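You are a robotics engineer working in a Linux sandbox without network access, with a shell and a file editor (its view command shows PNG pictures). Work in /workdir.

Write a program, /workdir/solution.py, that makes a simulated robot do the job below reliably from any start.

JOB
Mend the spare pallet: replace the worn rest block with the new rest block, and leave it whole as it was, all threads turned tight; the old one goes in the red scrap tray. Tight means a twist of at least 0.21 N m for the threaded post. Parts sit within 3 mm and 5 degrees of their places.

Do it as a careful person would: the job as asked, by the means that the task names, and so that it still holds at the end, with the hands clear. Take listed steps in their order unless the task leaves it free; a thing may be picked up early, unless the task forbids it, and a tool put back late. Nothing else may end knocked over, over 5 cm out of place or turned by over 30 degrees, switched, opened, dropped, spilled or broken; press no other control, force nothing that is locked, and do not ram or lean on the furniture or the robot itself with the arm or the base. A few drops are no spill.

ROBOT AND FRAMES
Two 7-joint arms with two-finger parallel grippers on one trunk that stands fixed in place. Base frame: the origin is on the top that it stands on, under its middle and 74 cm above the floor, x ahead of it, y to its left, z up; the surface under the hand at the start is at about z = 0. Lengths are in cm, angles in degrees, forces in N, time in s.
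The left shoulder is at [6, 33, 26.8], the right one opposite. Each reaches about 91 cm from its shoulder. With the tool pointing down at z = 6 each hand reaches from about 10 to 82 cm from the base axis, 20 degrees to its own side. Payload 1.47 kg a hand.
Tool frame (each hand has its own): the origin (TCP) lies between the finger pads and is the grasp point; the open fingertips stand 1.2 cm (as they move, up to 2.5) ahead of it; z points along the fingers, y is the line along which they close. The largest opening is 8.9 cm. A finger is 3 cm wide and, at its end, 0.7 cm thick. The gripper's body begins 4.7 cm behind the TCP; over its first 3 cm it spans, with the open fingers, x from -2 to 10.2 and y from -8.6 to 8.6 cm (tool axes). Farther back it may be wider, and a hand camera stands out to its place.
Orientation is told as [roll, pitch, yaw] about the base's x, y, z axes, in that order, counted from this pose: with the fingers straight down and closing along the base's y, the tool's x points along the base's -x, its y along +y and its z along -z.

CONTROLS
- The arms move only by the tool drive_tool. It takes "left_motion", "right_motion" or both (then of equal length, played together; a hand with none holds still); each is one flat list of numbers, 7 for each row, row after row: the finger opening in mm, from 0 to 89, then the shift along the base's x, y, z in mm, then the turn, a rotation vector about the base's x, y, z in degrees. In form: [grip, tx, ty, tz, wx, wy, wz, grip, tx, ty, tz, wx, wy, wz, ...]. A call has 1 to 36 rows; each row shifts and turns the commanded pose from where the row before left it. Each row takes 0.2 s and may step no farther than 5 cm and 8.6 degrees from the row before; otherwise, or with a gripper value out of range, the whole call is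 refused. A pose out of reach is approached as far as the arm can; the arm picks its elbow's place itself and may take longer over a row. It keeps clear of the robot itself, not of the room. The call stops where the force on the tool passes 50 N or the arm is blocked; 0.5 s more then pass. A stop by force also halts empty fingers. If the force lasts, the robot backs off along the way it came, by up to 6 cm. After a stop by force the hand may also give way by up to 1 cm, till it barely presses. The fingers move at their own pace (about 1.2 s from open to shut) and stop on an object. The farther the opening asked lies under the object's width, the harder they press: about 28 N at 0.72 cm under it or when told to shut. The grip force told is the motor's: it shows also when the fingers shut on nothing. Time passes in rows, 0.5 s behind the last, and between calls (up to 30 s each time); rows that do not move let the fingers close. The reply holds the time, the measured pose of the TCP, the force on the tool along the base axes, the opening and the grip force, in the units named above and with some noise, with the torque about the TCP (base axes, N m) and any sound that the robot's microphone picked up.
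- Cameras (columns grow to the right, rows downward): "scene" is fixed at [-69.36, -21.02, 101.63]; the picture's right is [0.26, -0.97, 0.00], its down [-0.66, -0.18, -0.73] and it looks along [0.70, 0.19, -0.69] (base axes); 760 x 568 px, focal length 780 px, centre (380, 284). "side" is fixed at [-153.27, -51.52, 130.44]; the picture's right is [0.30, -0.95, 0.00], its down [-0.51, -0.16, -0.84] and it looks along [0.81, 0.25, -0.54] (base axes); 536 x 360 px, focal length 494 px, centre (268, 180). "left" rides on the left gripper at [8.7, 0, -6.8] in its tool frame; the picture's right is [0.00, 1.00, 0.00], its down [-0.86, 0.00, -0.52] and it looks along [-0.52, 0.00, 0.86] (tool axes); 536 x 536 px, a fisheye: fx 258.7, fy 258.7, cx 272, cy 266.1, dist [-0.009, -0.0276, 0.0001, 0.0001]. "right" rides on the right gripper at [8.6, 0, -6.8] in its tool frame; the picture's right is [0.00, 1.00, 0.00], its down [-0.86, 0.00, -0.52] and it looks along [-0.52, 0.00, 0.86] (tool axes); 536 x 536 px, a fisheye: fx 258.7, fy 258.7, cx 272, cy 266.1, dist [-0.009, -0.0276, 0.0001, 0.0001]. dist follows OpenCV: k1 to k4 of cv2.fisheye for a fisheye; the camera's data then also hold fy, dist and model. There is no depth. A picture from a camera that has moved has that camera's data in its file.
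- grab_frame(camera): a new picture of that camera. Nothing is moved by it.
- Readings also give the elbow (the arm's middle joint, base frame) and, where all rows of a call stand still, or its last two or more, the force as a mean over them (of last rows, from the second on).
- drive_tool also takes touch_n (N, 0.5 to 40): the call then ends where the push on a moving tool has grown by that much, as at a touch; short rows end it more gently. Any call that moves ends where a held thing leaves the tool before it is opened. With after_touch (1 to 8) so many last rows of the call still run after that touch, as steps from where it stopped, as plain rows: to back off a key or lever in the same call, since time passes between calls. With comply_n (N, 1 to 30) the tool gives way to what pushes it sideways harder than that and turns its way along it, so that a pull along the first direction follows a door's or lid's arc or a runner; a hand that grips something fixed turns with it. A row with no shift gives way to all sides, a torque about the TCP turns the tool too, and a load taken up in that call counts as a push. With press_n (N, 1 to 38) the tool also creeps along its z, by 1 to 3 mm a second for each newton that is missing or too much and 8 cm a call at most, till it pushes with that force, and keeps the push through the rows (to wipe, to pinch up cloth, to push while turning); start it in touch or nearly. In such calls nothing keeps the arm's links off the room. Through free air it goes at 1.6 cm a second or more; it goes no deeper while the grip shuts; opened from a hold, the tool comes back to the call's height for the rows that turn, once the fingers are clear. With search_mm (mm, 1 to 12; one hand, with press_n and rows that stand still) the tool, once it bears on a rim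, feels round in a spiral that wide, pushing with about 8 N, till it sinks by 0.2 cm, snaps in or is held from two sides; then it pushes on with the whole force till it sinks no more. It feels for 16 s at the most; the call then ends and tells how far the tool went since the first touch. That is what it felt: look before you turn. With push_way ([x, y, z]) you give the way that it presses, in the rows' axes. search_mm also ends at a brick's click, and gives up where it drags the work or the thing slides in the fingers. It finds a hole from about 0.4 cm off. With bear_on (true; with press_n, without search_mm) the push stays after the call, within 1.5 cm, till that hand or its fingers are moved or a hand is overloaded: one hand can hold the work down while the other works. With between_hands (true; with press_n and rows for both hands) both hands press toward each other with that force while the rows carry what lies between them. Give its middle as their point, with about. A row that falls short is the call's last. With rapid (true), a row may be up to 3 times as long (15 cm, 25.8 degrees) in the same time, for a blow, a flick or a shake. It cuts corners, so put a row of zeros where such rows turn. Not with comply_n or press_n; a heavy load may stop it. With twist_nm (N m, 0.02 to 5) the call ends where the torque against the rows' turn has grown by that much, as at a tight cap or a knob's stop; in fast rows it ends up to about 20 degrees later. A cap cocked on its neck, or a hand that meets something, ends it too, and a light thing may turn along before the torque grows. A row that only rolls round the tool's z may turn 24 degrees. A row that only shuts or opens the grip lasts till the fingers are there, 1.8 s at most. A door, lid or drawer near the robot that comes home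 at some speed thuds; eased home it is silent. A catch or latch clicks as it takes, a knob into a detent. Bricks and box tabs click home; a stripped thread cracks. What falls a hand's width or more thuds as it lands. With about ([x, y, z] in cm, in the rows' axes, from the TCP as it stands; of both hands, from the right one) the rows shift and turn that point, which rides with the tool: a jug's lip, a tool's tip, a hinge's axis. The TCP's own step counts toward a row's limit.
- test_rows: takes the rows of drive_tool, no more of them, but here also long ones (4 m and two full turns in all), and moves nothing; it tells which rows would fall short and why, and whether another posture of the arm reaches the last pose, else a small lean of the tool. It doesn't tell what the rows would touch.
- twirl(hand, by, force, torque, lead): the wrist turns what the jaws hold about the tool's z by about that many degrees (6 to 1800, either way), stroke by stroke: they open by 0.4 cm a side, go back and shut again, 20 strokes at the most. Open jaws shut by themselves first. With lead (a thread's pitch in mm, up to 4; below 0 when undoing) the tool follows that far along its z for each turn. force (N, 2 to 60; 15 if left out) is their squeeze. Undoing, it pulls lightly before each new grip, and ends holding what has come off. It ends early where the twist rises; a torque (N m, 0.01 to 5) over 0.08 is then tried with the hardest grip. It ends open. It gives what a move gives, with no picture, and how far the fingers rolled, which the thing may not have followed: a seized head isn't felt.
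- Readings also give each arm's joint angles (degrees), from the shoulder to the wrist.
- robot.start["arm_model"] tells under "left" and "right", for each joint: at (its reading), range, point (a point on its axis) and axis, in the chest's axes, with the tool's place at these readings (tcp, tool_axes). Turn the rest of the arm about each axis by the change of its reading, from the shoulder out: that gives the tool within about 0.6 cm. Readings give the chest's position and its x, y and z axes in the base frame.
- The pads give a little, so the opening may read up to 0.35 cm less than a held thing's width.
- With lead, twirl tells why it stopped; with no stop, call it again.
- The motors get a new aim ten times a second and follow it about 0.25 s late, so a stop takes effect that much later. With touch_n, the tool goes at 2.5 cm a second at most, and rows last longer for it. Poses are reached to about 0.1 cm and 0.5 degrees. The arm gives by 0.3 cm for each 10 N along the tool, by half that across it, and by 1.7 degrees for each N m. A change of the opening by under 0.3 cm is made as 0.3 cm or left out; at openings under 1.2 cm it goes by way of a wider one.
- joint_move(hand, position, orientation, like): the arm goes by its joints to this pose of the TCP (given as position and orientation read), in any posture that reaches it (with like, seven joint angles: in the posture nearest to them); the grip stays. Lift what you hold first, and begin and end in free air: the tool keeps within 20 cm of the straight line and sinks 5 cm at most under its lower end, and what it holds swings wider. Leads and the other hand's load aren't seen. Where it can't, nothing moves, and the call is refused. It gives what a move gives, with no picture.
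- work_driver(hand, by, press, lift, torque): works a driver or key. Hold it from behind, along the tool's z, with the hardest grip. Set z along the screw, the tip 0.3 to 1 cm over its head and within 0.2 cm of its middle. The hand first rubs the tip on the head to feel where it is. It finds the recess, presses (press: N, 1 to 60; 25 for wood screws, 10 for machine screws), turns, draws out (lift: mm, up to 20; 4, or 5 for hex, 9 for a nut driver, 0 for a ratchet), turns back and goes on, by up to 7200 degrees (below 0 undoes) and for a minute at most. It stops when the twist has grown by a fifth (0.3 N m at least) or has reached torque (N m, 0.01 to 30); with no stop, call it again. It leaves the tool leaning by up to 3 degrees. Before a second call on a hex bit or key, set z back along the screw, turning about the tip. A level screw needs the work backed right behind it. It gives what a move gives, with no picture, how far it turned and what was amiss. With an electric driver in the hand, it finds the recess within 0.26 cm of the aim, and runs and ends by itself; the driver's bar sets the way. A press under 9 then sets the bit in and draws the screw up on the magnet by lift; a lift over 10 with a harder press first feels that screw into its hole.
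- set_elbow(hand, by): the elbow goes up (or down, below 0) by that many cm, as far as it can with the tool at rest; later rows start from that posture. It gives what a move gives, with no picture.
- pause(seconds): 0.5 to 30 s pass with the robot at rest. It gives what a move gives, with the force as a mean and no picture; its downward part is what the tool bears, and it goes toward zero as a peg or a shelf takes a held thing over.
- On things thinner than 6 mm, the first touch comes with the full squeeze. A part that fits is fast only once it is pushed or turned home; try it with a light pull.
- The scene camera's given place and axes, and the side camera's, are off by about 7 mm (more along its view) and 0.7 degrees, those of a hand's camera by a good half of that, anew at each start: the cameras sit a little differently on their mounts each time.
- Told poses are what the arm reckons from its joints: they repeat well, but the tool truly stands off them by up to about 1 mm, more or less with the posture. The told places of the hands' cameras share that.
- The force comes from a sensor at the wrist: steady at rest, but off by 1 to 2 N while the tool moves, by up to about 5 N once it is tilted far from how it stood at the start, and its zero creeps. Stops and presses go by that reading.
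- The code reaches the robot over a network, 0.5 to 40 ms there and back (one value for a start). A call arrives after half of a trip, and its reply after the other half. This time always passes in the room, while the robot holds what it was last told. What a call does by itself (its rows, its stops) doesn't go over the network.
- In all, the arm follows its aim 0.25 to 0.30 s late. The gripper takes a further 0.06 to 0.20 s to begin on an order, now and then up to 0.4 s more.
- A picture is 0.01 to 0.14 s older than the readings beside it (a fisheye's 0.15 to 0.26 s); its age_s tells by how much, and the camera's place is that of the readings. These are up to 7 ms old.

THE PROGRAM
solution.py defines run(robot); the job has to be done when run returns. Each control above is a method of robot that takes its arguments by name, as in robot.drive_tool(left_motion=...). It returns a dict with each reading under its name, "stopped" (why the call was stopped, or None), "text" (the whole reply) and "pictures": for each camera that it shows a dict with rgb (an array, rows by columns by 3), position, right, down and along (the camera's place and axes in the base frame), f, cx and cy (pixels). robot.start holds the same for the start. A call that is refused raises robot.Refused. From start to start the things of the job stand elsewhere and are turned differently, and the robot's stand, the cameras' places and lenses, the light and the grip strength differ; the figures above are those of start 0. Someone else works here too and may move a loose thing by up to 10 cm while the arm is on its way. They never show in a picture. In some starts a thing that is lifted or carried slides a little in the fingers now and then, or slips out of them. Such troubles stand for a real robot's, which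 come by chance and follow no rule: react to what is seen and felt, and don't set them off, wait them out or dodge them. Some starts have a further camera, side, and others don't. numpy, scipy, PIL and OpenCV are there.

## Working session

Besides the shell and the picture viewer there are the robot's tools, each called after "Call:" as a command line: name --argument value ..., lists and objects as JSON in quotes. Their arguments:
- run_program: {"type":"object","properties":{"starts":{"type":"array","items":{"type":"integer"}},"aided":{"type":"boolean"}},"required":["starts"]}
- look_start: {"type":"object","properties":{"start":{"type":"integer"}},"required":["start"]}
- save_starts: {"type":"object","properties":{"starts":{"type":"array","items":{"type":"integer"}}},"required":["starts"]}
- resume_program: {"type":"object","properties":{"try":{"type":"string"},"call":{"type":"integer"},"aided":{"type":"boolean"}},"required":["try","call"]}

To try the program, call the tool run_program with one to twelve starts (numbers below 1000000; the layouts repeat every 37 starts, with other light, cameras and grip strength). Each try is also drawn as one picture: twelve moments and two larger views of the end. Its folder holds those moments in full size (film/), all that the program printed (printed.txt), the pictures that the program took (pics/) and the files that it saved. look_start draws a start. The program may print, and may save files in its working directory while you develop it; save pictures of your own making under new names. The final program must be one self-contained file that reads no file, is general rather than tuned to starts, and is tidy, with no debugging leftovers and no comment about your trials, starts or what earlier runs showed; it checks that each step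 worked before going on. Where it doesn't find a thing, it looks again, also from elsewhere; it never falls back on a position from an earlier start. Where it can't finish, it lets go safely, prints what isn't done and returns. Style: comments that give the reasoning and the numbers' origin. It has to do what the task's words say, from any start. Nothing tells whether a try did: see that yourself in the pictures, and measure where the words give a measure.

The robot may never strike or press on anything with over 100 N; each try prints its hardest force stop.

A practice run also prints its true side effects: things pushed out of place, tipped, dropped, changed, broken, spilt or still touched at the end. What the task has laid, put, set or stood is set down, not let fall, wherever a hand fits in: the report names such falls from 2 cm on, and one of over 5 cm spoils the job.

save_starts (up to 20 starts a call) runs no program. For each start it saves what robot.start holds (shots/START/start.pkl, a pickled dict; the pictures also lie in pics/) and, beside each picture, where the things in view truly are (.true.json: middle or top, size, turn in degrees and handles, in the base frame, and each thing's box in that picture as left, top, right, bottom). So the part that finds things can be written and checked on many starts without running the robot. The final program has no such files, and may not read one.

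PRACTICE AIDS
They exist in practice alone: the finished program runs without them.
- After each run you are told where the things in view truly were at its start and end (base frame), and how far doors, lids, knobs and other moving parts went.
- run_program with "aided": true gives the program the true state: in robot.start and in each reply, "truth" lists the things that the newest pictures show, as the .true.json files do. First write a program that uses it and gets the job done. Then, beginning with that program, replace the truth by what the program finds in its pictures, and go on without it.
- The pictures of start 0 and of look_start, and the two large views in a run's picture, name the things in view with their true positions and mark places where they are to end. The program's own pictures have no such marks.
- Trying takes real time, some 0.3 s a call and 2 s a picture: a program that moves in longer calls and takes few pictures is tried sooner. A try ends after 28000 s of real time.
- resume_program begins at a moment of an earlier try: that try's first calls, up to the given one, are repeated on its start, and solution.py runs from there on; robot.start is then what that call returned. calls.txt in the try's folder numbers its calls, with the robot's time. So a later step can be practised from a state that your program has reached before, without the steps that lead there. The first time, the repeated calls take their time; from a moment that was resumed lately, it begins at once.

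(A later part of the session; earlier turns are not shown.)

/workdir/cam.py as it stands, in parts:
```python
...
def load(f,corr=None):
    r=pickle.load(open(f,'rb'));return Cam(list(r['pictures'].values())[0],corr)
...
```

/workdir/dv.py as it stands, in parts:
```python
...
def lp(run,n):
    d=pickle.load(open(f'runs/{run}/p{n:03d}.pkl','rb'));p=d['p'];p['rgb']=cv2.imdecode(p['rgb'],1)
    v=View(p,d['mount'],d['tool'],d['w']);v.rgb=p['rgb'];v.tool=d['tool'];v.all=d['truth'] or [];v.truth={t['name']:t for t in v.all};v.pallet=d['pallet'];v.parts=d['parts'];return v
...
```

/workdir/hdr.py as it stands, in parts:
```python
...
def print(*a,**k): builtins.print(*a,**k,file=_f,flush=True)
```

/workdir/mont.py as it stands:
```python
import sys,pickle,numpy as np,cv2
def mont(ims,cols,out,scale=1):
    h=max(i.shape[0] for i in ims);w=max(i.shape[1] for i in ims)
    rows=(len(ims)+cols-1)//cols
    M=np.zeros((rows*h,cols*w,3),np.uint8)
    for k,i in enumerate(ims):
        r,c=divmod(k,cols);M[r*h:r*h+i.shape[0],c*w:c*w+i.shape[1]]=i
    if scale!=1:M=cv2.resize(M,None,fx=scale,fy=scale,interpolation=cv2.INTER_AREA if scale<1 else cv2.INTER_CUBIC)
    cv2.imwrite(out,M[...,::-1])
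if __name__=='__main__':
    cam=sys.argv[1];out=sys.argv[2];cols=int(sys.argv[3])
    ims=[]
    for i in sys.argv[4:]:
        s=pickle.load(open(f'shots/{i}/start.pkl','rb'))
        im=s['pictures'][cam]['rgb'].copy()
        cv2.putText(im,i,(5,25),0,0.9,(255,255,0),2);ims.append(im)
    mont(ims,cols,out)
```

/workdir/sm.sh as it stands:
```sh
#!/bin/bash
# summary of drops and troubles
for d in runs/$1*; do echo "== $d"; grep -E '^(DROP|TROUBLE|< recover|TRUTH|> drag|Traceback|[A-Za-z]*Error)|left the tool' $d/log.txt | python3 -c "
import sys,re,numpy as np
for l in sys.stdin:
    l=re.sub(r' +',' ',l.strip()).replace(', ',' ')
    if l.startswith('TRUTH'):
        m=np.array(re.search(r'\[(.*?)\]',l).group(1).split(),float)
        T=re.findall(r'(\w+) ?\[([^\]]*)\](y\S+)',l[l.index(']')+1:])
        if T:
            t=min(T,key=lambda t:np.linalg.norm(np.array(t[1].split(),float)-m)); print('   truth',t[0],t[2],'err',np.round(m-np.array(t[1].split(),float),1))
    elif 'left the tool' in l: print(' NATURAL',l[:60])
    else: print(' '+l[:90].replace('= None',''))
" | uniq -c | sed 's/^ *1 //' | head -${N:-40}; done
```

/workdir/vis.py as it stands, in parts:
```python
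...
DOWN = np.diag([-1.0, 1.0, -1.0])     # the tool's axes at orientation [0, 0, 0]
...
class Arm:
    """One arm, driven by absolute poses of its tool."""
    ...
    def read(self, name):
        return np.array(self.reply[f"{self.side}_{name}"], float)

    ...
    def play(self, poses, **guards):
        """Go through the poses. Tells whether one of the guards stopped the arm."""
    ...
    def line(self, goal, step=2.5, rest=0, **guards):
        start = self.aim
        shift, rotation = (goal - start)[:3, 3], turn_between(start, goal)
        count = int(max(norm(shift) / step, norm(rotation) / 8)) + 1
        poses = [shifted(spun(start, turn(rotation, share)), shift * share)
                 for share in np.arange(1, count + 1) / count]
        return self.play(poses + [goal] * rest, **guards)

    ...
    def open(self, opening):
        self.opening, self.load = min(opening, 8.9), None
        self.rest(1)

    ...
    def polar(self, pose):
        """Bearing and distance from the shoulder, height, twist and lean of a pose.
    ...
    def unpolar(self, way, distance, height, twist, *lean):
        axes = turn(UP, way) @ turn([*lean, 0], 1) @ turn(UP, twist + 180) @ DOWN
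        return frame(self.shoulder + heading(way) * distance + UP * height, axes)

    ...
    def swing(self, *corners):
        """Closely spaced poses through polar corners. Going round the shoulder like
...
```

```bash
cd /workdir && python3 u24.py 033 2>/dev/null | sed 's/  */ /g; s/\[ /[/g'; grep -c JOINT runs/033*/log.txt | tr '\n' ' '; grep 'leant' runs/033*/log.txt | cut -c1-60; ./sm.sh 033 | grep -A8 '112\|114\|119' | grep -v '113\|115\|116\|117\|118\|120'; f=runs/033_start114/log.txt; n=$(grep -n 'attempt put the keeper plate back' $f | head -1 | cut -d: -f1); sed -n "$n,$((n+110))p" $f | grep -v 'test_rows\|drift\|picture\|pallet' | sed -e 's/, / /g; s/  */ /g; s/ F .* q / q /; s/the force on the tool changed.*; the c//' | cut -c1-190
```

```text
033_start105 L #143n13 b-21 r19 z12 q[54 -70 -40 97] a17 ez41 -> #145n24 b15 r43 z3 q[95 -36 -111 82] a17 ez49 | min ez 49.0 until 155 JOINT
033_start105 - #204n1 b-21 r19 z16 q[50 -71 -27 91] a15 ez41 -> #206n12 b15 r43 z11 q[82 -22 -96 67] a11 ez54 | min ez 42.0 until 214 n24
033_start106 L #126n2 b-2 r25 z18 q[62 -73 -51 -84] a-26 ez39 -> #128n23 b9 r48 z14 q[125 -20 -112 33] a-9 ez54 | min ez 43.0 until 143 JOINT
033_start116 L #121n2 b14 r26 z18 q[88 -83 -54 -77] a-29 ez34 -> #123n22 b19 r50 z13 q[130 -50 -96 17] a-19 ez45 | min ez 45.0 until 133 JOINT
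033_start116 L #276n4 b19 r50 z13 q[-37 23 60 8] a-9 ez53 -> #278n21 b14 r26 z19 q[-107 65 132 -89] a-23 ez42 | min ez 34.0 until 323 JOINT
runs/033_start105/log.txt:1 runs/033_start106/log.txt:2 runs/033_start108/log.txt:1 runs/033_start112/log.txt:0 runs/033_start113/log.txt:0 runs/033_start114/log.txt:0 runs/033_start115/log.txt:0 runs/033_start116/log.txt:3 runs/033_start117/log.txt:0 runs/033_start118/log.txt:2 runs/033_start119/log.txt:1 runs/033_start120/log.txt:0 == runs/033_start112
 NATURAL #142 t243.5 n18 [25.0 47.67 3.55] [0.1 0.0 -134.6] F [-0.27 
 TROUBLE it slipped out of the fingers
   truth keep y-135.0t0 err [-0.   0.1  0. ]
 < recover <keeper plate [24.96 47.68 0. ]y-134.8t0.0>  cpu3.4
== runs/033_start114
 TROUBLE something is in the fingers' way
   truth keep y-134.0t0 err [ 0.1 -0.1  0. ]
 < recover <keeper plate [20.15 42.78 0. ]y45.4t0.0>  cpu2.6
 TROUBLE the arm was stopped: stopped in row 3 (left hand): the arm was blocked (arm near t
== runs/033_start119
 NATURAL #143 t248.5 n13 touch_n=12 [27.07 -29.6 8.43] [-0.3 0.1 134.
 TROUBLE it slipped out of the fingers
   truth keep y-45.0t0 err [ 0.1 -0.1 -0. ]
 < recover <keeper plate [ 27.08 -29.56 3.57]y134.9t0.0>  cpu3.0
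> attempt put the keeper plate back <keeper plate [26.08 46.39 0. ]y-135.0t0.0>
< choose <keeper plate [26.08 46.39 0. ]y-135.0t0.0> = (<grip w5.4 [0. 0. 2.37] lean0 c0.4> [27.11 29.4 3.6 ]y-135.2t0.0) 
> take <keeper plate [26.08 46.39 0. ]y-135.0t0.0> <grip w5.4 [0. 0. 2.37] lean0 c0.4>
 #197 t313.3 n1 [27.05 29.53 16.48] [-0.1 -0.1 -134.6] q [18 -54 -9 168 -8 66 62] e [-13 40 48] 
 #199 t315.8 n9 [26.04 46.38 11.34] [0.0 0.1 -135.2] q [-2 -46 -37 169 -32 55 35] e [-12 36 50] 
 #200 ELBOW t316.9 [26.07 46.38 11.34] [0.0 0.0 -135.1] q [-21 -40 -15 170 -13 49 21] e [-8.4 29.0 52.49] None t: 316.9 left_position: [26.07 46.38 11.34] left_orientation: [0.0 0.0 -135.1] 
< confirm <keeper plate [26.13 46.4 0. ]y-135.0t0.0> = 0.05 
 #202 t317.8 n1 [26.06 46.34 9.34] [0.0 0.0 -135.1] q [-21 -36 -16 172 -14 44 21] e [-7 30 54] 
 #203 t321.6 n17 touch_n=5 [26.15 46.46 2.71] [-0.1 0.1 -135.1] q [-20 -17 -18 174 -14 22 21] e [2 33 56] STOP row 16 (left hand): the force on the tool changed by as much as was asked; the 
TROUBLE something is in the fingers' way
!! take something is in the fingers' way
> let_go
 #204 t322.3 n1 [26.15 46.46 2.71] [-0.1 0.1 -135.1] q [-20 -17 -18 174 -14 22 21] e [2 33 56] 
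 #205 t325.5 n13 touch_n=15 [26.12 46.4 8.64] [0.0 0.2 -135.1] q [-21 -34 -16 172 -14 42 21] e [-6 30 54] 
< let_go = None 
> recover <keeper plate [26.13 46.4 0. ]y-135.0t0.0 LOST>
 #208 t329.4 n16 [26.14 46.36 23.91] [0.1 -0.3 -36.2] q [-41 -49 6 154 5 75 105] e [-8 20 50] 
 #211 t333.3 n16 [26.12 46.39 23.89] [0.2 -0.1 -146.2] q [-12 -51 -17 153 -13 77 14] e [-14 30 49] 
 #214 t337.3 n16 [26.1 46.41 23.91] [0.0 0.1 103.6] q [18 -64 -37 151 -32 87 -74] e [-16 44 44] 
 #215 ELBOW t338.6 [26.14 46.4 23.93] [0.1 0.0 103.7] q [-13 -51 -16 153 -13 76 -97] e [-13.3 30.0 49.3] None t: 338.6 left_position: [26.14 46.4 23.93] left_orientation: [0.1 0.0 103.7] lef
< search = [20.15 42.78 0. ]y45.4t0.0 cpu2.0
TRUTH [20.15 42.78 0.5 ] new [27.0 29.5 5.7]y45.0t0 keep[20.0 42.9 0.5]y-134.0t0 thre[53.8 34.5 6.9]y-60.0t0 thre[38.9 9.6 6.9]y-89.0t0 worn[17.0 -5.8 3.7]y131.0t0
< recover <keeper plate [20.15 42.78 0. ]y45.4t0.0> = None cpu2.6
< choose <keeper plate [20.15 42.78 0. ]y45.4t0.0> = (<grip w5.4 [4.5 0. 2.37] lean0 c4.9> [27.11 29.4 3.6 ]y-135.2t0.0) 
> take <keeper plate [20.15 42.78 0. ]y45.4t0.0> <grip w5.4 [4.5 0. 2.37] lean0 c4.9>
 #222 t342.2 n1 [26.14 46.4 23.95] [0.0 0.1 103.6] q [-13 -51 -16 153 -13 77 -97] e [-13 30 49] 
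 #224 t346.6 n19 [23.28 45.95 11.17] [0.1 -0.2 -134.8] q [-43 -47 8 174 8 53 3] e [-6 20 51] 
< confirm <keeper plate [20.21 42.75 0. ]y45.4t0.0> = 0.07 
 #226 t347.5 n1 [23.31 45.89 9.2] [0.1 -0.3 -134.8] q [-43 -43 8 176 8 47 3] e [-5 21 52] 
 #227 t351.5 n17 touch_n=5 [23.36 45.93 2.15] [0.1 -0.2 -134.8] q [-42 -20 9 179 9 21 3] e [3 29 56] 
< confirm <keeper plate [20.24 42.74 0. ]y45.5t0.0> = 0.03 
 #229 t353.4 n3 [23.39 45.99 2.26] [0.0 -0.1 -134.8] q [-42 -21 9 179 9 22 3] e [2 29 56] 
 #230 t354.7 n4 touch_n=12 [23.4 45.89 3.64] [0.1 0.1 -134.8] q [-42 -27 9 180 9 27 3] e [0 27 55] 
< take <keeper plate [20.24 42.74 0. ]y45.5t0.0 hand [-4.53 0.06 2.27]y-0.3t179.9> = None 
> fit_on <keeper plate [20.24 42.74 0. ]y45.5t0.0 hand [-4.53 0.06 2.27]y-0.3t179.9> [27.11 29.4 3.6 ]y-135.2t0.0
 #232 t361.2 n29 [23.92 26.19 12.56] [0.0 0.1 44.6] q [23 -59 -2 177 -2 62 -113] e [-15 42 47] 
< sight_load <keeper plate [20.24 42.74 0. ]y45.5t0.0 hand [-4.54 -0.07 2.2 ]y0.7t179.9> = view 
 #234 t362.2 n1 [23.93 26.18 12.29] [0.4 -0.2 45.6] q [23 -58 -2 177 -2 61 -112] e [-14 42 47] 
 #235 t363.4 n3 [23.87 26.17 11.54] [0.4 -0.2 45.6] q [23 -57 -2 178 -2 60 -112] e [-14 41 47] 
 #236 t364.8 n22 touch_n=5 [23.88 26.18 10.96] [0.4 -0.2 45.6] q [23 -56 -2 178 -2 58 -112] e [-14 41 48] STOP row 4 (left hand): 
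 #237 t380.8 n3 press_n=8 search_mm=4 push_way=[0 0 -1] [23.72 26.23 5.77] [0.0 -1.2 45.2] q [50 -54 -47 181 -49 53 -83] e [-5 52 47] STOP row 3 (left hand): the arm was blocked (arm near th
TROUBLE the arm was stopped: stopped in row 3 (left hand): the arm was blocked (arm near the robot's body); the commanded pose is now the measured one
!! fit_on the arm was stopped: stopped in row 3 (left hand): the arm was blocked (arm near the robot's body); the commanded pose is now the measured one
> let_go
 #238 t382.7 n7 touch_n=12 [23.73 26.24 7.76] [0.0 -1.2 45.2] q [51 -60 -44 180 -45 60 -83] e [-6 54 45] 
< sight_load <keeper plate [20.24 42.74 0. ]y45.5t0.0 hand [-4.43 -0.1 1.98]y0.5t179.9> = view 
< choose <keeper plate [26.95 29.34 5.88]y-135.3t1.1 hand [-4.43 -0.1 1.98]y0.5t179.9> = (<grip w5.4 [ 4.43 -0.06 1.97] lean0 c4.9> [26.11 46.4 -0. ]y45.0t0.0) 
> set_down <keeper plate [26.95 29.34 5.88]y-135.3t1.1 hand [-4.43 -0.1 1.98]y0.5t179.9> [26.11 46.4 -0. ]y45.0t0.0
 #243 t390.0 n30 [29.31 49.43 3.45] [0.0 0.0 -134.7] q [10 -14 -52 165 -26 26 28] e [3 38 56] 
< sight_load <keeper plate [26.95 29.34 5.88]y-135.3t1.1 hand [-4.5 0.27 2.16]y0.2t179.9> = view 
 #245 t391.0 n1 [29.11 49.79 3.59] [0.1 0.0 -134.7] q [10 -14 -52 165 -26 26 28] e [3 38 56] 
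 #246 t393.0 n11 touch_n=3 [29.18 49.77 2.25] [0.1 0.0 -134.7] q [13 -10 -55 166 -22 21 24] e [5 38 56] STOP row 7 (left hand): 
> release <keeper plate [26.95 29.34 5.88]y-135.3t1.1 hand [-4.5 0.27 2.16]y0.2t179.9> -0.00
 #247 t394.0 n1 [29.08 49.78 2.25] [0.1 0.0 -134.7] q [13 -10 -54 166 -22 21 24] e [5 38 56] 
 #248 t396.3 n9 [29.13 49.77 11.25] [0.1 0.0 -134.7] q [2 -33 -41 161 -28 48 31] e [-7 37 54] 
< confirm <keeper plate [26.17 46.37 -0. ]y45.1t0.0> = 0.04 
< release <keeper plate [26.17 46.37 -0. ]y45.1t0.0> = None 
< set_down <keeper plate [26.17 46.37 -0. ]y45.1t0.0> = None 
 #250 t397.2 n1 [29.13 49.77 11.24] [0.1 0.0 -134.7] q [2 -33 -41 161 -28 48 31] e [-7 37 54] 
 #251 t400.4 n13 touch_n=15 [29.11 49.77 17.27] [0.1 0.0 -134.7] q [2 -42 -36 156 -26 62 31] e [-10 37 52] 
 #252 ELBOW t401.4 [29.11 49.74 17.21] [0.0 -0.1 -134.7] q [-13 -36 -22 156 -15 59 22] e [-7.58 31.91 53.3] None t: 401.4 left_position: [29.11 49.74 17.21] left_orientation: [0.0 -0.1 -134.
< let_go = None 
< choose <keeper plate [26.17 46.37 -0. ]y45.1t0.0> = (<grip w5.4 [0. 0. 2.37] lean0 c0.4> [27.11 29.4 3.6 ]y-135.2t0.0) 
> take <keeper plate [26.17 46.37 -0. ]y45.1t0.0> <grip w5.4 [0. 0. 2.37] lean0 c0.4>
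 #256 t402.7 n1 [29.11 49.74 17.22] [0.0 -0.1 -134.7] q [-13 -36 -22 156 -15 59 22] e [-8 32 53] 
 #258 t404.3 n5 [26.11 46.32 11.37] [-0.1 -0.3 -135.1] q [-15 -40 -21 170 -18 51 25] e [-9 31 52] 
< confirm <keeper plate [26.13 46.34 -0. ]y45.1t0.0> = 0.05 
```

```bash
cd /workdir && ls; ls shots | head -3; python3 -c "
import json,glob
f=sorted(glob.glob('shots/*/pics/*scene.true.json')+glob.glob('shots/*/*scene.true.json')+glob.glob('start0/pics/*true*'))
print(f[:2]); print(open(f[0]).read()[:2500] if f else '')"
```

```text
M.pkl
cam.py
corr2.npy
crop.py
dv.py
e1.py
e2.py
e3.py
e4.py
e5.py
e6.py
ed.py
hdr.py
lay.txt
layouts.py
lg.sh
lib0.py
lib1.py
mast.npy
mk.sh
mkd.sh
mkdrop.py
mont.py
pA.py
pal2.npy
pics
pl.sh
probe.py
probe_dis.py
runs
shots
showp.py
sm.sh
solution.py
src
src_021
start0
t1.py
t10.py
t11.py
t2.py
t3.py
t4.py
t5.py
t6.py
t7.py
t8.py
t9.py
tab.py
tq.py
u1.py
u10.py
u11.py
u12.py
u13.py
u14.py
u15.py
u16.py
u17.py
u18.py
u19.py
u2.py
u20.py
u21.py
u22.py
u23.py
u24.py
u3.py
u4.py
u5.py
u6.py
u7.py
u8.py
u9.py
v
vis.py
x_drop.py
x_head.py
x_probe.py
x_tmp.py
0
1
10
['shots/0/pics/000_scene.true.json', 'shots/1/pics/000_scene.true.json']
{"time_s": 0.0, "things": [{"name": "new rest block", "centre": [3.9, 13.3, 3.3], "size": [7.2, 5.2, 6.6], "yaw": -126.0, "tilt": 0, "foot_top_z": [0.0, 6.6], "box": [263, 349, 313, 410]}, {"name": "keeper plate", "centre": [27.0, 22.5, 4.1], "size": [16.0, 5.4, 1.0], "yaw": -135.0, "tilt": 0, "foot_top_z": [3.6, 4.6], "box": [251, 237, 314, 301]}, {"name": "threaded post", "centre": [31.3, 26.7, 11.5], "size": [3.0, 3.0, 13.7], "yaw": -135.0, "tilt": 0, "foot_top_z": [4.7, 18.4], "box": [252, 183, 275, 252]}, {"name": "threaded post", "centre": [22.8, 18.2, 11.5], "size": [3.0, 3.0, 13.7], "yaw": -135.0, "tilt": 0,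 "foot_top_z": [4.7, 18.4], "box": [281, 221, 304, 291]}, {"name": "worn rest block", "centre": [27.0, 22.5, 5.7], "size": [7.2, 5.2, 6.6], "yaw": -135.0, "tilt": 0, "foot_top_z": [2.4, 9.0], "box": [262, 237, 286, 291]}, {"name": "red scrap tray", "top": [12.1, -10.8, 0.4], "size": [14.4, 12.4], "yaw": -119.0}, {"name": "post stand", "centre": [41.9, 44.0, 1.5], "size": [6.0, 13.0, 3.0], "yaw": -171.0, "tilt": 0, "foot_top_z": [0.0, 3.0], "box": [232, 205, 244, 228]}]}
```

```bash
cd /workdir && awk '/^  #/{n=substr($1,2)+0} n>=276 && n<=292' runs/033_start116/log.txt | grep -v 'picture\|drift' | sed -e 's/, / /g; s/  */ /g; s/ T .* q / q /; s/the force on the tool changed.*; the c//' | cut -c1-200; grep -n -A12 'def travel' solution.py | head -16; python3 - <<'EOF'
from dv import *
ims=[]
for run,ns in (('033_start115',range(3,30)),):
    for f in sorted(glob.glob(f'runs/{run}/p[0-9]*.pkl'))[:5]: ims.append(lp(run,int(f[-7:-4])).rgb)
    ims.append(lp(run,int(sorted(glob.glob(f'runs/{run}/p[0-9]*.pkl'))[-1][-7:-4])).rgb)
mont(ims,3,'v/a.png',1)
EOF
```

```text
 #276 t459.2 n4 touch_n=12 [53.08 -16.52 13.11] [-0.1 0.0 -150.2] F [0.1 0.1 -1.3] q [-37 23 60 118 -25 53 8] e [20 -38 53] 
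< take <post [ 53.13 -16.51 0. ]y-150.2t0.0 hand [ 0.07 0.01 11.57]y-180.0t179.9> = None 
> fit_on <post [ 53.13 -16.51 0. ]y-150.2t0.0 hand [ 0.07 0.01 11.57]y-180.0t179.9> [ 31.39 -26.71 4.6 ]y-36.1t0.0
 #277 test_rows every row is in reach
 #278 t464.1 n21 [31.38 -26.77 19.0] [-0.1 0.2 -36.4] F [0.45 0.01 -1.45] q [-107 65 132 155 -43 83 -89] e [2 -58 42] 
 #279 ELBOW t465.6 [31.39 -26.76 18.97] [-0.2 0.1 -36.3] q [-156 42 171 158 -7 64 -124] e [-7.99 -40.11 52.09] None t: 465.6 left_position: [28.97 32.92 35.99] left_orientation: [0.3 -0.1 50.7] left_f
 #280 t467.1 n5 [31.39 -26.73 35.9] [-0.2 0.1 -36.3] F [0.5 -0.2 -1.4] q [-132 46 160 130 -14 94 -111] e [-4 -47 51] 
 #281 t467.9 n1 [31.41 -26.73 35.9] [-0.1 0.1 -36.4] F [0.2 0.2 -1.3] q [-132 46 160 130 -14 94 -111] e [-4 -47 51] 
 #282 test_rows every row is in reach
 #283 t471.1 n13 [31.4 -26.74 18.99] [-0.1 0.1 -36.4] F [0.41 0.03 -1.35] q [-135 47 152 157 -22 68 -110] e [-5 -48 50] 
< sight_load <post [ 53.13 -16.51 0. ]y-150.2t0.0 hand [ 0.07 0. 11.66]y-180.0t179.8> = view 
< fit_pallet = [ 27.17 -22.48 2.4 ]y-44.9t0.0 
< check_pallet = None pallet [ 27.13 -22.49 2.4 ]y-44.8t0.0 
 #285 t472.3 n1 [31.39 -26.72 18.85] [-0.1 0.1 -36.4] F [0.2 0.2 -1.0] q [-135 47 152 158 -22 67 -110] e [-5 -48 50] 
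 #286 t473.5 n3 [31.43 -26.72 18.09] [-0.1 0.1 -36.4] F [0.3 0.2 -1.3] q [-134 46 151 158 -23 66 -110] e [-5 -48 50] 
 #287 t475.0 n5 [31.43 -26.74 18.13] [-0.2 0.1 -35.9] F [0.3 0.3 -1.3] q [-134 46 150 158 -23 66 -110] e [-5 -48 50] 
 #288 t476.6 n5 [31.52 -26.78 18.17] [-0.2 0.2 -36.4] F [0.2 0.1 -1.2] q [-135 46 151 158 -23 66 -110] e [-5 -47 50] 
 #289 t478.4 n7 touch_n=5 [31.43 -26.76 16.83] [-0.2 0.2 -36.4] F [0.3 0.0 0.1] q [-134 45 149 160 -24 64 -109] e [-4 -48 51] STOP row 7 (right hand): the force on the tool changed by as much as was a
< fit_on <post [ 53.13 -16.51 0. ]y-150.2t0.0 hand [ 0.07 0. 11.66]y-180.0t179.8> = None 
 #290 t482.2 n12 twist_nm=0.1 [31.41 -26.68 16.75] [-0.2 -0.3 64.0] F [-4.4 2.4 1.5] q [-142 43 157 161 -18 61 145] e [-6 -45 52] 
 #291 t484.2 n1 [31.41 -26.67 16.74] [-0.3 -0.3 63.7] F [-0.07 0.05 -0.04] q [-142 43 157 161 -18 61 146] e [-6 -45 52] 
 #292 t487.3 n12 [31.52 -26.74 16.72] [0.1 0.0 -36.0] F [0.1 0.0 -0.1] q [-93 82 123 155 -56 95 -78] e [9 -62 34] 
1352:    def travel(self, goal, part=None):
1353-        """Go to a pose. A load goes slowly, so that it stays on its feet if it slips."""
1354-        for again in (False, True):
1355-            if again:
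1356-                self.arm.unwind()
1357-            route = self.find_route(goal, part)
1358-            if not route:
1359-                raise Trouble("the arm finds no way there")
1360-            self.arm.follow(route, 1.6 if part else 4)
1361-            if not self.arm.flipped():
1362-                return
1363-
1364-    def approach(self, part, grip, twist=None):
```

View /workdir/v/a.png

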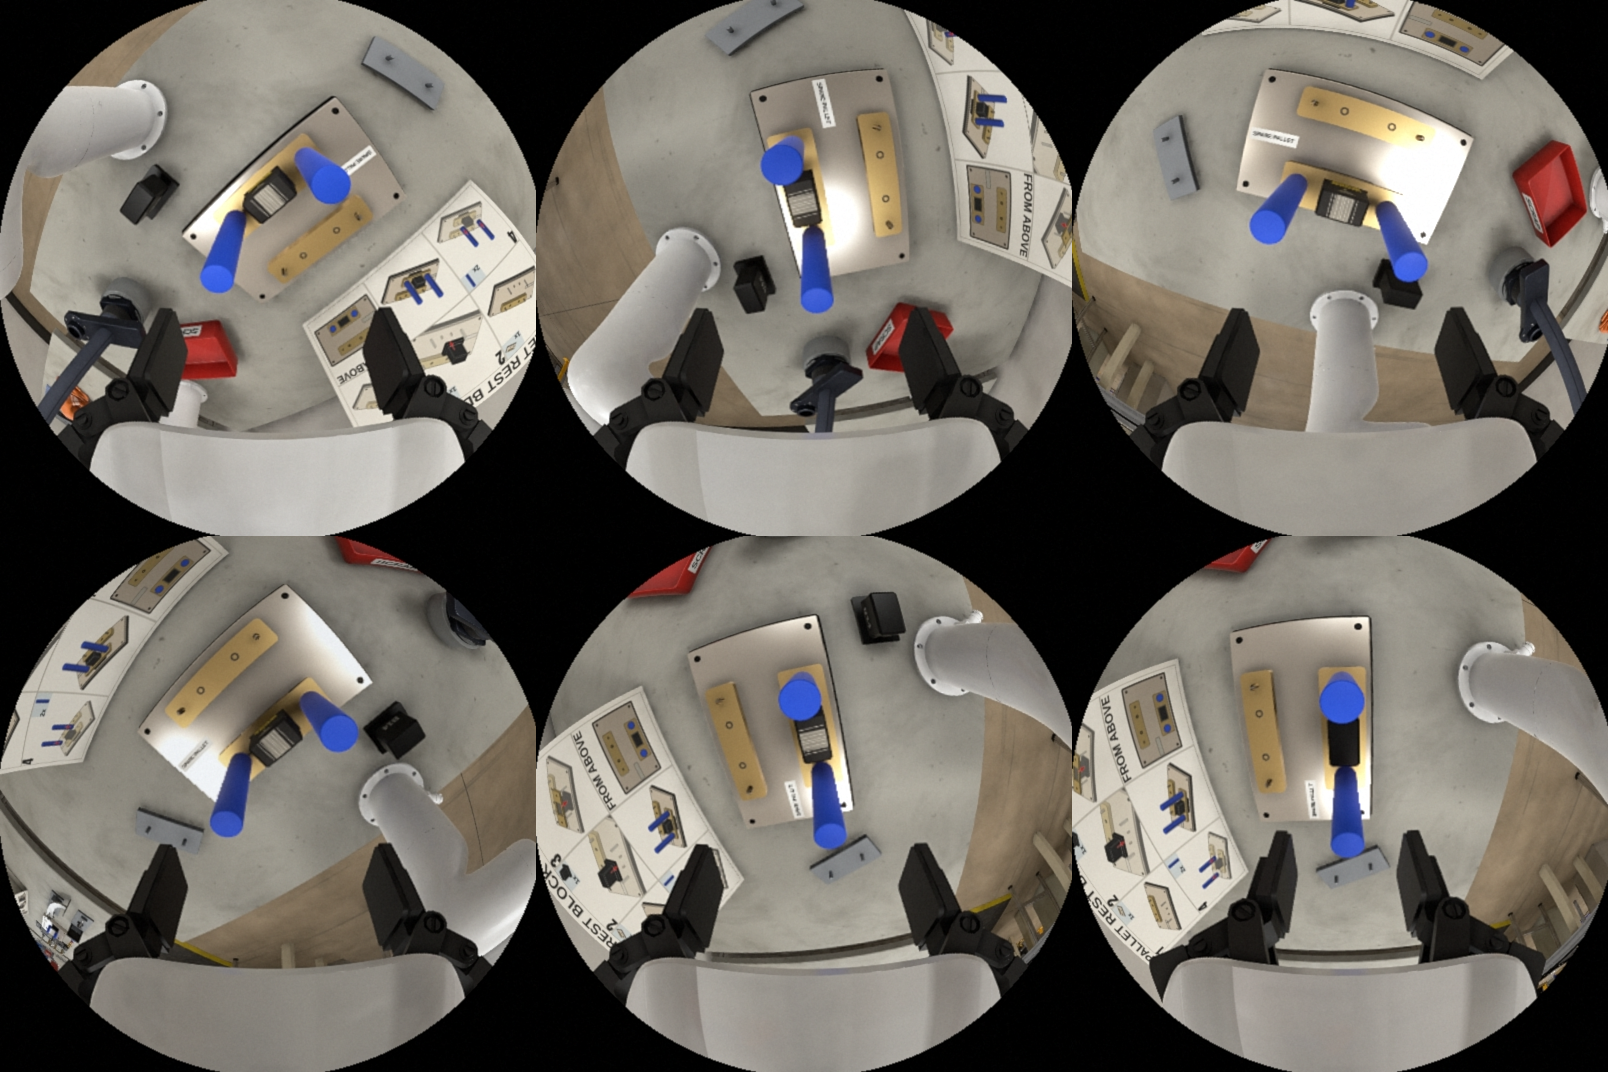

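```bash
cd /workdir && sed -n '279,284p' runs/033_start116/calls.txt | cut -c1-150; cp vis.py solution.py; cat >> solution.py <<'EOF'

def run(robot):
    a=Arm(robot,'right'); print(a.read('position'),a.read('orientation'),a.read('joint angles'),a.read('gripper_width'))
    here=a.read('position')
    for pos,ori,like in [([34,-33,42],[0,0,180],[0,-40,0,120,0,100,0]),
                         ([34,-33,42],a.read('orientation').tolist(),[0,-40,0,120,0,100,-130]),
                         (here.tolist(),a.read('orientation').tolist(),[14,-40,0,120,0,100,-130]),
                         ([44,-33,42],[0,0,180],[0,-20,0,120,0,100,0]),
                         ([34,-33,50],[0,0,180],[0,-40,0,120,0,100,0])]:
        try:
            r=robot.joint_move(hand='right',position=pos,orientation=ori,like=like); print('OK',pos,ori,r['right_joint angles'],r['t'],r['text'][-300:]); break
        except robot.Refused as e: print('REFUSED',pos,ori,e)
EOF
```

```text
279 465.6 s set_elbow
280 467.1 s drive_tool
281 467.9 s drive_tool
282 468.0 s test_rows
283 471.1 s drive_tool
284 471.2 s grab_frame
```

Call:
resume_program --try "runs/033_start116" --call 281 --aided true

```text
start 116: the program ran to its end; ended at 468 s after 5 calls; force stops 0; side effects: sp post is still touched; picture: runs/034_start116/film.png
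truly, at the start (base frame, cm): new rest block middle [28.9, -39.8, 3.3], turned -77.0 degrees; keeper plate middle [27.0, -22.5, 4.1], turned -45.0 degrees; threaded post middle [22.8, -18.2, 11.5], turned -45.0 degrees; threaded post middle [31.3, -26.7, 11.5], turned -45.0 degrees; worn rest block middle [27.0, -22.5, 5.7], turned -45.0 degrees; red scrap tray top [53.6, -39.4, 0.4], turned -62.0 degrees; scrap tray middle [53.6, -39.4, 2.5], turned -62.0 degrees; leaflet middle [59.7, 2.0, 13.3], turned -45.0 degrees; spare pallet middle [30.7, -18.8, 3.0], turned -45.0 degrees; post stand middle [13.3, -5.6, 1.5], turned -51.0 degrees
truly, at the end (base frame, cm): new rest block middle [27.0, -22.5, 5.7], turned -45.0 degrees; keeper plate middle [27.0, -22.5, 4.1], turned -45.0 degrees; threaded post middle [22.8, -18.2, 11.5], turned -11.0 degrees; threaded post middle [31.2, -26.6, 31.1], turned 84.0 degrees; worn rest block middle [53.5, -39.5, 3.7], turned -3.0 degrees; red scrap tray top [53.6, -39.4, 0.4], turned -62.0 degrees; spare pallet middle [30.7, -18.8, 3.0], turned -45.0 degrees; scrap tray middle [53.6, -39.4, 2.5], turned -62.0 degrees; post stand middle [13.3, -5.6, 1.5], turned -51.0 degrees
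[ 31.39 -26.73  35.88] [ -0.1   0.1 -36.4] [-131.8   45.8  159.6  129.8  -14.4   94.1 -111. ] 2.93
REFUSED [34, -33, 42] [0, 0, 180] it found no way there; nothing moved
REFUSED [34, -33, 42] [-0.1, 0.1, -36.4] it found no way there; nothing moved
REFUSED [31.39, -26.73, 35.88] [-0.1, 0.1, -36.4] it found no way there; nothing moved
REFUSED [44, -33, 42] [0, 0, 180] it found no way there; nothing moved
REFUSED [34, -33, 50] [0, 0, 180] it found no way there; nothing moved
```

```bash
cd /workdir && cp vis.py solution.py; cat >> solution.py <<'EOF'

def run(robot):
    a=Arm(robot,'right'); a.opening=2.0
    def show(t): print(t,a.polar(a.pose)[:4].round(),a.read('joint angles').round(),a.read('elbow').round(),a.reply['t'])
    def radial(r,tw=None):
        p=a.polar(a.aim); q=p.copy(); q[1]=r
        if tw is not None: q[3]=tw
        a.line(a.unpolar(*q)) if tw is None else a.play(a.swing(p,q)[1:]); show(f'r{r}')
    def jm(r):
        p=a.polar(a.aim); q=p.copy(); q[1]=r; T=a.unpolar(*q)
        ori=Rotation.from_matrix(T[:3,:3]@DOWN).as_euler('xyz',degrees=True).tolist()
        try:
            a.reply=robot.joint_move(hand='right',position=T[:3,3].tolist(),orientation=ori,like=[p[0],-10,0,110,0,100,p[3]]); a.aim=a.pose; show('JM'); return True
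        except robot.Refused as e: print('REFUSED',r,e)
    show('start')
    for r in (32,36,40,44,48,52): radial(r)
    a.reply=robot.set_elbow(hand='right',by=30); show('elbow')
    radial(52,0)
    a.reply=robot.set_elbow(hand='right',by=30); show('elbow')
    for r in (48,44,40,36,32,28): radial(r)
EOF
```

```text
(no output)
```

Call:
resume_program --try "runs/033_start116" --call 281

```text
start 116: the program ran to its end; ended at 485 s after 15 calls; force stops 0; side effects: sp post is still touched; picture: runs/035_start116/film.png
truly, at the start (base frame, cm): new rest block middle [28.9, -39.8, 3.3], turned -77.0 degrees; keeper plate middle [27.0, -22.5, 4.1], turned -45.0 degrees; threaded post middle [22.8, -18.2, 11.5], turned -45.0 degrees; threaded post middle [31.3, -26.7, 11.5], turned -45.0 degrees; worn rest block middle [27.0, -22.5, 5.7], turned -45.0 degrees; red scrap tray top [53.6, -39.4, 0.4], turned -62.0 degrees; scrap tray middle [53.6, -39.4, 2.5], turned -62.0 degrees; leaflet middle [59.7, 2.0, 13.3], turned -45.0 degrees; spare pallet middle [30.7, -18.8, 3.0], turned -45.0 degrees; post stand middle [13.3, -5.6, 1.5], turned -51.0 degrees
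truly, at the end (base frame, cm): new rest block middle [27.0, -22.5, 5.7], turned -45.0 degrees; keeper plate middle [27.0, -22.5, 4.1], turned -45.0 degrees; threaded post middle [22.8, -18.2, 11.5], turned -11.0 degrees; threaded post middle [33.2, -26.3, 31.1], turned -46.0 degrees; worn rest block middle [53.5, -39.5, 3.7], turned -3.0 degrees; red scrap tray top [53.6, -39.4, 0.4], turned -62.0 degrees; spare pallet middle [30.7, -18.8, 3.0], turned -45.0 degrees; scrap tray middle [53.6, -39.4, 2.5], turned -62.0 degrees
start [ 14.  26.  36. 130.] [-132.   46.  160.  130.  -14.   94. -111.] [ -4. -47.  51.] 467.9
r32 [ 14.  32.  36. 130.] [-129.   35.  154.  123.  -14.   89. -114.] [ -0. -44.  54.] 469.0
r36 [ 14.  36.  36. 130.] [-128.   27.  151.  117.  -13.   87. -117.] [  2. -42.  55.] 470.0
r40 [ 14.  40.  36. 130.] [-124.   19.  146.  110.  -10.   85. -120.] [  5. -39.  56.] 470.9
r44 [ 14.  44.  36. 130.] [-122.   10.  140.  103.   -6.   84. -125.] [  8. -36.  56.] 471.9
r48 [ 14.  48.  36. 130.] [-121.   -1.  135.   94.    1.   85. -130.] [ 11. -31.  56.] 472.8
r52 [ 14.  52.  36. 130.] [-131.  -12.  139.   84.    8.   87. -135.] [ 15. -28.  55.] 473.8
elbow [ 14.  52.  36. 130.] [-131.  -12.  139.   84.    8.   87. -135.] [ 15. -28.  55.] 474.6
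r52 [14. 52. 36.  0.] [-118.  -15.  123.   84.   12.   88.   -9.] [ 15. -26.  54.] 477.8
elbow [14. 52. 36.  0.] [-161.   -9.  174.   84.    1.   87.   -1.] [ 15. -30.  55.] 479.4
r48 [14. 48. 36. -0.] [-158.   -1.  172.   94.    0.   85.    0.] [ 11. -32.  56.] 480.5
r44 [14. 44. 36. -0.] [-145.    8.  160.  103.   -2.   84.    2.] [  8. -34.  57.] 481.4
r40 [14. 40. 36. -0.] [-136.   17.  155.  111.   -7.   85.    7.] [  5. -37.  56.] 482.4
r36 [14. 36. 36. -0.] [-133.   26.  154.  117.  -11.   86.   11.] [  2. -41.  55.] 483.3
r32 [14. 32. 36. -0.] [-134.   34.  158.  123.  -12.   89.   14.] [ -1. -43.  54.] 484.3
r28 [14. 28. 36.  0.] [-135.   41.  160.  128.  -13.   92.   16.] [ -4. -45.  52.] 485.2
```

```bash
cd /workdir && python3 - <<'EOF'
s=open('solution.py').read()
i=s.index("    show('start')")
s=s[:i]+'''    show('start')
    for r in (36,42,47):
        radial(r)
        if jm(r-2) : break
    for r in (40,34,28): radial(r)
'''
open('solution.py','w').write(s)
EOF
```

```text
(no output)
```

Call:
resume_program --try "runs/033_start116" --call 281

```text
start 116: the program ran to its end; ended at 477 s after 9 calls; force stops 0; side effects: sp post is still touched; picture: runs/036_start116/film.png
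truly, at the start (base frame, cm): new rest block middle [28.9, -39.8, 3.3], turned -77.0 degrees; keeper plate middle [27.0, -22.5, 4.1], turned -45.0 degrees; threaded post middle [22.8, -18.2, 11.5], turned -45.0 degrees; threaded post middle [31.3, -26.7, 11.5], turned -45.0 degrees; worn rest block middle [27.0, -22.5, 5.7], turned -45.0 degrees; red scrap tray top [53.6, -39.4, 0.4], turned -62.0 degrees; scrap tray middle [53.6, -39.4, 2.5], turned -62.0 degrees; leaflet middle [59.7, 2.0, 13.3], turned -45.0 degrees; spare pallet middle [30.7, -18.8, 3.0], turned -45.0 degrees; post stand middle [13.3, -5.6, 1.5], turned -51.0 degrees
truly, at the end (base frame, cm): new rest block middle [27.0, -22.5, 5.7], turned -45.0 degrees; keeper plate middle [27.0, -22.5, 4.1], turned -45.0 degrees; threaded post middle [22.8, -18.2, 11.5], turned -11.0 degrees; threaded post middle [33.0, -26.3, 31.1], turned 84.0 degrees; worn rest block middle [53.5, -39.5, 3.7], turned -3.0 degrees; red scrap tray top [53.6, -39.4, 0.4], turned -62.0 degrees; spare pallet middle [30.7, -18.8, 3.0], turned -45.0 degrees; scrap tray middle [53.6, -39.4, 2.5], turned -62.0 degrees
start [ 14.  26.  36. 130.] [-132.   46.  160.  130.  -14.   94. -111.] [ -4. -47.  51.] 467.9
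r36 [ 14.  36.  36. 130.] [-127.   27.  150.  117.  -13.   87. -117.] [  2. -42.  55.] 469.2
REFUSED 34 it found no way there; nothing moved
r42 [ 14.  42.  36. 130.] [-125.   14.  145.  107.   -8.   85. -123.] [  7. -37.  56.] 470.4
REFUSED 40 it found no way there; nothing moved
r47 [ 14.  47.  36. 130.] [-124.    2.  138.   97.   -1.   85. -129.] [ 11. -32.  56.] 471.4
JM [ 14.  45.  36. 130.] [ -68.   40.  111.   99.  -37.   97. -100.] [ 17. -47.  51.] 473.3
r40 [ 14.  40.  36. 130.] [-78.  44. 123. 108. -36.  98. -96.] [ 14. -50.  50.] 474.4
r34 [ 14.  34.  36. 130.] [-87.  52. 134. 118. -36. 101. -91.] [ 11. -54.  48.] 475.6
r28 [ 14.  28.  36. 130.] [-94.  59. 143. 126. -33. 105. -88.] [  8. -56.  45.] 476.7
```

```bash
cd /workdir && for r in 033_start117 033_start116 033_start112 031_start80; do echo $r; awk '/^  #/{n=substr($1,2)+0} n>=1 && n<=12' runs/$r/log.txt | grep '^  #' | grep -v 'picture\|test_rows' | sed -e 's/, / /g; s/  */ /g; s/ F .* q / q /' | cut -c1-130; done; awk '/^  #/{n=substr($1,2)+0} n>=1 && n<=12' runs/030_start80/log.txt | grep '^  #' | grep -v 'picture\|test_rows' | sed -e 's/, / /g; s/  */ /g; s/ F .* q / q /' | cut -c1-130; python3 - <<'EOF'
import pickle,glob
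for s in range(37):
    f=f'shots/{s}/start.pkl'
    try: r=pickle.load(open(f,'rb'))
    except Exception: continue
    print(s,*[(r[h+'_position'],r[h+'_orientation'][2],[round(q) for q in r[h+'_joint angles']]) for h in('left','right')]) if s<6 else None
EOF
```

```text
033_start117
 #1 t1.3 n2 [53.38 -20.97 35.94] [0.0 0.0 -0.1] q [7 2 8 92 0 85 -165] e [12 -32 56] 
 #2 t3.7 n9 [28.29 -27.32 35.97] [0.0 0.1 -0.1] q [17 -48 -2 134 -1 94 -164] e [-11 -39 50] 
 #3 t6.6 n5 touch_n=8 [29.01 -32.98 36.01] [0.2 0.1 -14.6] q [11 -48 -6 133 -5 95 -159] e [-12 -37 50] 
 #4 t7.6 n2 [43.97 47.55 36.02] [0.0 0.1 0.1] q [-72 -19 42 109 13 86 147] e [7 26 56] 
 #5 t8.3 n1 [44.0 47.54 36.01] [0.0 0.1 0.0] q [-72 -19 42 109 13 86 148] e [7 26 56] 
 #6 t9.5 n3 [44.06 47.61 35.97] [-0.1 0.1 -59.3] q [-60 -16 33 109 9 85 92] e [7 28 56] 
 #8 t12.6 n12 [27.02 21.99 29.02] [-0.1 0.0 -87.8] q [-26 -62 32 144 28 94 85] e [-14 20 44] 
 #9 ELBOW t14.1 [27.04 21.99 29.0] [-0.2 0.0 -87.7] q [18 -49 6 146 5 84 114] e [-12.09 38.4 49.78] None t: 14.1 left_position: [2
 #12 t16.8 n10 [27.0 21.97 29.02] [0.0 0.0 -147.7] q [35 -50 -5 146 -4 84 65] e [-9 44 50] 
033_start116
 #1 t1.2 n1 [38.47 -7.1 35.93] [0.0 0.0 -0.1] q [42 8 10 86 -1 86 -128] e [12 26 55] 
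 #2 t3.7 n10 [20.44 15.12 35.96] [0.0 0.0 0.0] q [42 -48 5 134 4 94 -134] e [-8 45 50] 
 #3 t12.4 n17 touch_n=8 [28.96 32.92 35.97] [0.3 -0.1 50.7] q [20 -49 -11 133 -8 96 -117] e [-11 40 50] 
 #4 t13.4 n2 [43.01 -47.66 35.98] [-0.1 -0.2 0.1] q [-73 -22 41 111 14 86 145] e [7 -25 55] 
 #5 t14.1 n1 [43.01 -47.64 36.01] [-0.1 -0.1 0.1] q [-73 -22 42 111 14 86 145] e [7 -25 55] 
 #6 t15.8 n3 [43.05 -47.63 35.96] [0.1 -0.1 -58.0] q [-118 -55 56 107 44 105 176] e [20 -15 46] 
 #7 t16.6 n1 [43.01 -47.62 36.02] [0.1 -0.2 -57.9] q [-118 -54 56 107 44 105 175] e [20 -15 46] 
 #8 t17.3 n1 [43.01 -47.62 36.02] [0.1 -0.2 -57.9] q [-119 -56 55 107 46 106 174] e [21 -15 46] 
 #9 JOINT t21.4 [33.98 -32.98 42.0] [0.0 0.2 -179.9] q [4 -35 -2 116 -2 98 2] e [-6.39 -34.09 53.9] None t: 21.4 left_position: [2
 #11 t26.5 n22 [27.76 -22.28 28.94] [0.0 -0.3 -34.0] q [51 -51 -16 145 -13 85 -104] e [-5 -49 49] 
033_start112
 #1 t1.4 n2 [32.66 -33.03 36.07] [-0.1 -0.1 0.0] q [-74 -62 36 126 33 108 135] e [2 -9 44] 
 #2 t2.6 n3 [28.99 -32.97 36.06] [0.0 0.0 0.0] q [-72 -67 31 130 30 111 133] e [1 -8 42] 
 #3 ELBOW t4.2 [29.0 -33.0 36.03] [0.0 0.0 0.0] q [-18 -49 10 133 8 95 169] e [-11.48 -26.39 50.0] None t: 4.2 left_position: [38.
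 #4 t5.0 n1 touch_n=8 [28.97 -32.97 36.05] [0.0 0.0 0.1] q [-20 -49 11 133 8 95 168] e [-11 -26 50] 
 #5 t5.9 n2 [38.57 52.32 36.04] [0.0 -0.1 0.1] q [-61 -21 24 114 9 85 141] e [5 27 56] 
 #6 t6.7 n1 [38.58 52.32 36.0] [-0.1 0.0 0.1] q [-61 -21 24 114 8 85 141] e [5 27 56] 
 #7 t7.9 n3 [38.58 52.35 36.0] [-0.1 0.0 -56.7] q [-50 -20 16 114 5 85 87] e [4 28 56] 
 #9 t10.8 n11 [27.67 29.41 28.92] [0.2 -0.1 -69.2] q [-29 -60 23 147 20 91 94] e [-13 20 46] 
 #10 ELBOW t12.0 [27.69 29.41 28.99] [0.1 -0.1 -69.7] q [-6 -54 10 148 8 86 110] e [-14.59 29.89 48.08] None t: 12.0 left_position
031_start80
 #1 t1.1 n1 [32.71 -33.02 36.0] [0.0 0.0 -0.1] q [60 -55 -32 128 -26 101 -145] e [-2 -53 47] 
 #2 t2.2 n3 [29.01 -33.02 36.01] [0.0 0.0 -0.1] q [58 -60 -28 132 -24 104 -143] e [-4 -54 46] 
 #3 ELBOW t3.6 [29.02 -33.02 36.01] [0.0 0.0 -0.1] q [18 -49 -10 133 -8 95 -169] e [-11.5 -39.6 50.0] None t: 3.6 left_position: [
 #4 t4.4 n1 touch_n=8 [29.0 -33.01 36.02] [0.0 -0.1 -0.1] q [19 -49 -11 133 -8 95 -168] e [-11 -40 50] 
 #5 t5.1 n1 [32.19 33.26 37.4] [0.0 0.0 0.0] q [62 -55 -32 125 -27 104 -144] e [-2 53 47] 
 #6 t5.9 n1 [32.19 33.26 37.4] [0.0 0.0 0.0] q [62 -55 -32 125 -27 104 -144] e [-2 53 47] 
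 #7 t7.0 n3 [32.22 33.27 37.4] [0.3 -0.1 57.8] q [43 -47 -24 126 -18 98 -99] e [-6 47 50] 
 #9 t8.9 n6 [28.86 23.48 28.98] [0.0 0.0 37.5] q [52 -51 -20 144 -15 85 -102] e [-4 50 49] 
 #12 t11.6 n10 [28.9 23.51 29.0] [0.0 -0.2 97.5] q [34 -47 -8 145 -6 83 -53] e [-9 44 50] 
 #1 t1.0 n1 [32.72 -33.01 35.97] [0.0 0.0 -0.1] q [60 -55 -33 128 -27 101 -145] e [-2 -53 47] 
 #2 t2.2 n3 [29.05 -33.04 36.01] [0.0 0.0 -0.1] q [58 -60 -28 131 -24 104 -143] e [-4 -54 46] 
 #3 ELBOW t3.6 [29.03 -33.03 36.02] [-0.1 0.0 -0.1] q [18 -49 -10 133 -8 95 -169] e [-11.5 -39.5 50.0] None t: 3.6 left_position: 
 #4 t4.3 n1 touch_n=8 [29.0 -33.01 36.04] [0.0 -0.1 -0.1] q [19 -49 -11 133 -8 95 -168] e [-11 -40 50] 
 #5 t5.1 n1 [32.19 33.26 37.4] [0.0 0.0 0.0] q [62 -55 -32 125 -27 104 -144] e [-2 53 47] 
 #6 t5.8 n1 [32.19 33.26 37.4] [0.0 0.0 0.0] q [62 -55 -32 125 -27 104 -144] e [-2 53 47] 
 #8 t9.3 n14 [28.9 23.52 28.97] [0.0 -0.1 -82.3] q [116 -88 -38 138 -46 120 -175] e [21 58 32] 
 #9 ELBOW t10.1 [28.89 23.52 28.96] [0.0 -0.1 -82.3] q [116 -88 -38 138 -46 120 -175] e [21.49 57.9 31.9] None t: 10.1 left_positi
0 ([36.9, 47.86, 35.89], 0.0, [-46, -27, 15, 120, 7, 86, 147]) ([32.7, -32.95, 35.68], 0.0, [60, -55, -33, 128, -27, 100, -145])
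1 ([30.24, 44.07, 38.7], -0.1, [-45, -41, 12, 124, 8, 95, 145]) ([32.7, -33.0, 35.75], 0.0, [60, -55, -33, 128, -27, 100, -145])
2 ([36.39, 37.67, 32.89], 0.0, [-42, -37, 23, 130, 14, 85, 156]) ([32.66, -33.01, 35.69], 0.0, [58, -54, -32, 128, -26, 100, -147])
3 ([43.27, 45.07, 30.08], 0.0, [-32, -17, 12, 122, 4, 75, 159]) ([42.2, -23.73, 30.06], 0.1, [69, -30, -44, 124, -21, 79, -146])
4 ([35.26, 53.52, 35.28], 0.0, [-57, -24, 17, 119, 7, 85, 138]) ([32.69, -32.99, 35.68], 0.0, [54, -52, -30, 129, -24, 98, -149])
5 ([46.22, -2.17, 28.88], 0.0, [29, 11, 14, 93, -3, 76, -137]) ([36.36, -52.75, 37.92], 0.0, [-60, -23, 21, 113, 8, 89, 139])
```

```bash
cd /workdir && python3 - <<'EOF'
s=open('solution.py').read()
s=s.replace("like=[p[0],-10,0,110,0,100,p[3]]","like=[-p[0],-10,0,110,0,100,-p[3]]").replace("for r in (36,42,47):","for r in (30,36,39,42,45,47):").replace("jm(r-2)","jm(r)")
open('solution.py','w').write(s)
EOF
```

```text
(no output)
```

Call:
resume_program --try "runs/033_start116" --call 281

```text
start 116: the program ran to its end; ended at 482 s after 15 calls; force stops 0; side effects: sp post is still touched; picture: runs/037_start116/film.png
truly, at the start (base frame, cm): new rest block middle [28.9, -39.8, 3.3], turned -77.0 degrees; keeper plate middle [27.0, -22.5, 4.1], turned -45.0 degrees; threaded post middle [22.8, -18.2, 11.5], turned -45.0 degrees; threaded post middle [31.3, -26.7, 11.5], turned -45.0 degrees; worn rest block middle [27.0, -22.5, 5.7], turned -45.0 degrees; red scrap tray top [53.6, -39.4, 0.4], turned -62.0 degrees; scrap tray middle [53.6, -39.4, 2.5], turned -62.0 degrees; leaflet middle [59.7, 2.0, 13.3], turned -45.0 degrees; spare pallet middle [30.7, -18.8, 3.0], turned -45.0 degrees; post stand middle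 [13.3, -5.6, 1.5], turned -51.0 degrees
truly, at the end (base frame, cm): new rest block middle [27.0, -22.5, 5.7], turned -45.0 degrees; keeper plate middle [27.0, -22.5, 4.1], turned -45.0 degrees; threaded post middle [22.8, -18.2, 11.5], turned -11.0 degrees; threaded post middle [33.1, -26.2, 31.1], turned 84.0 degrees; worn rest block middle [53.5, -39.5, 3.7], turned -3.0 degrees; red scrap tray top [53.6, -39.4, 0.4], turned -62.0 degrees; spare pallet middle [30.7, -18.8, 3.0], turned -45.0 degrees; scrap tray middle [53.6, -39.4, 2.5], turned -62.0 degrees
start [ 14.  26.  36. 130.] [-132.   46.  160.  130.  -14.   94. -111.] [ -4. -47.  51.] 467.9
r30 [ 14.  30.  36. 130.] [-130.   38.  156.  125.  -14.   91. -113.] [ -2. -45.  53.] 468.8
REFUSED 30 it found no way there; nothing moved
r36 [ 14.  36.  36. 130.] [-128.   27.  151.  117.  -13.   87. -117.] [  2. -42.  55.] 470.0
REFUSED 36 it found no way there; nothing moved
r39 [ 14.  39.  36. 130.] [-125.   20.  147.  112.  -11.   86. -119.] [  5. -40.  56.] 471.0
REFUSED 39 it found no way there; nothing moved
r42 [ 14.  42.  36. 130.] [-125.   14.  145.  107.   -8.   85. -123.] [  7. -37.  56.] 472.0
REFUSED 42 it found no way there; nothing moved
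r45 [ 14.  45.  36. 130.] [-124.    7.  141.  101.   -4.   84. -126.] [  9. -34.  56.] 472.9
REFUSED 45 it found no way there; nothing moved
r47 [ 14.  47.  36. 130.] [-124.    2.  138.   97.   -1.   85. -129.] [ 11. -32.  56.] 473.7
JM [ 14.  47.  36. 130.] [-162.    1.  176.   97.   -0.   84. -130.] [ 10. -32.  56.] 477.7
r40 [ 14.  40.  36. 130.] [-149.   16.  166.  111.   -4.   84. -126.] [  4. -36.  56.] 479.6
r34 [ 14.  34.  36. 130.] [-137.   29.  158.  120.  -10.   87. -119.] [ -0. -41.  55.] 480.8
r28 [ 14.  28.  36. 130.] [-134.   42.  160.  128.  -13.   92. -114.] [ -4. -46.  52.] 481.9
```

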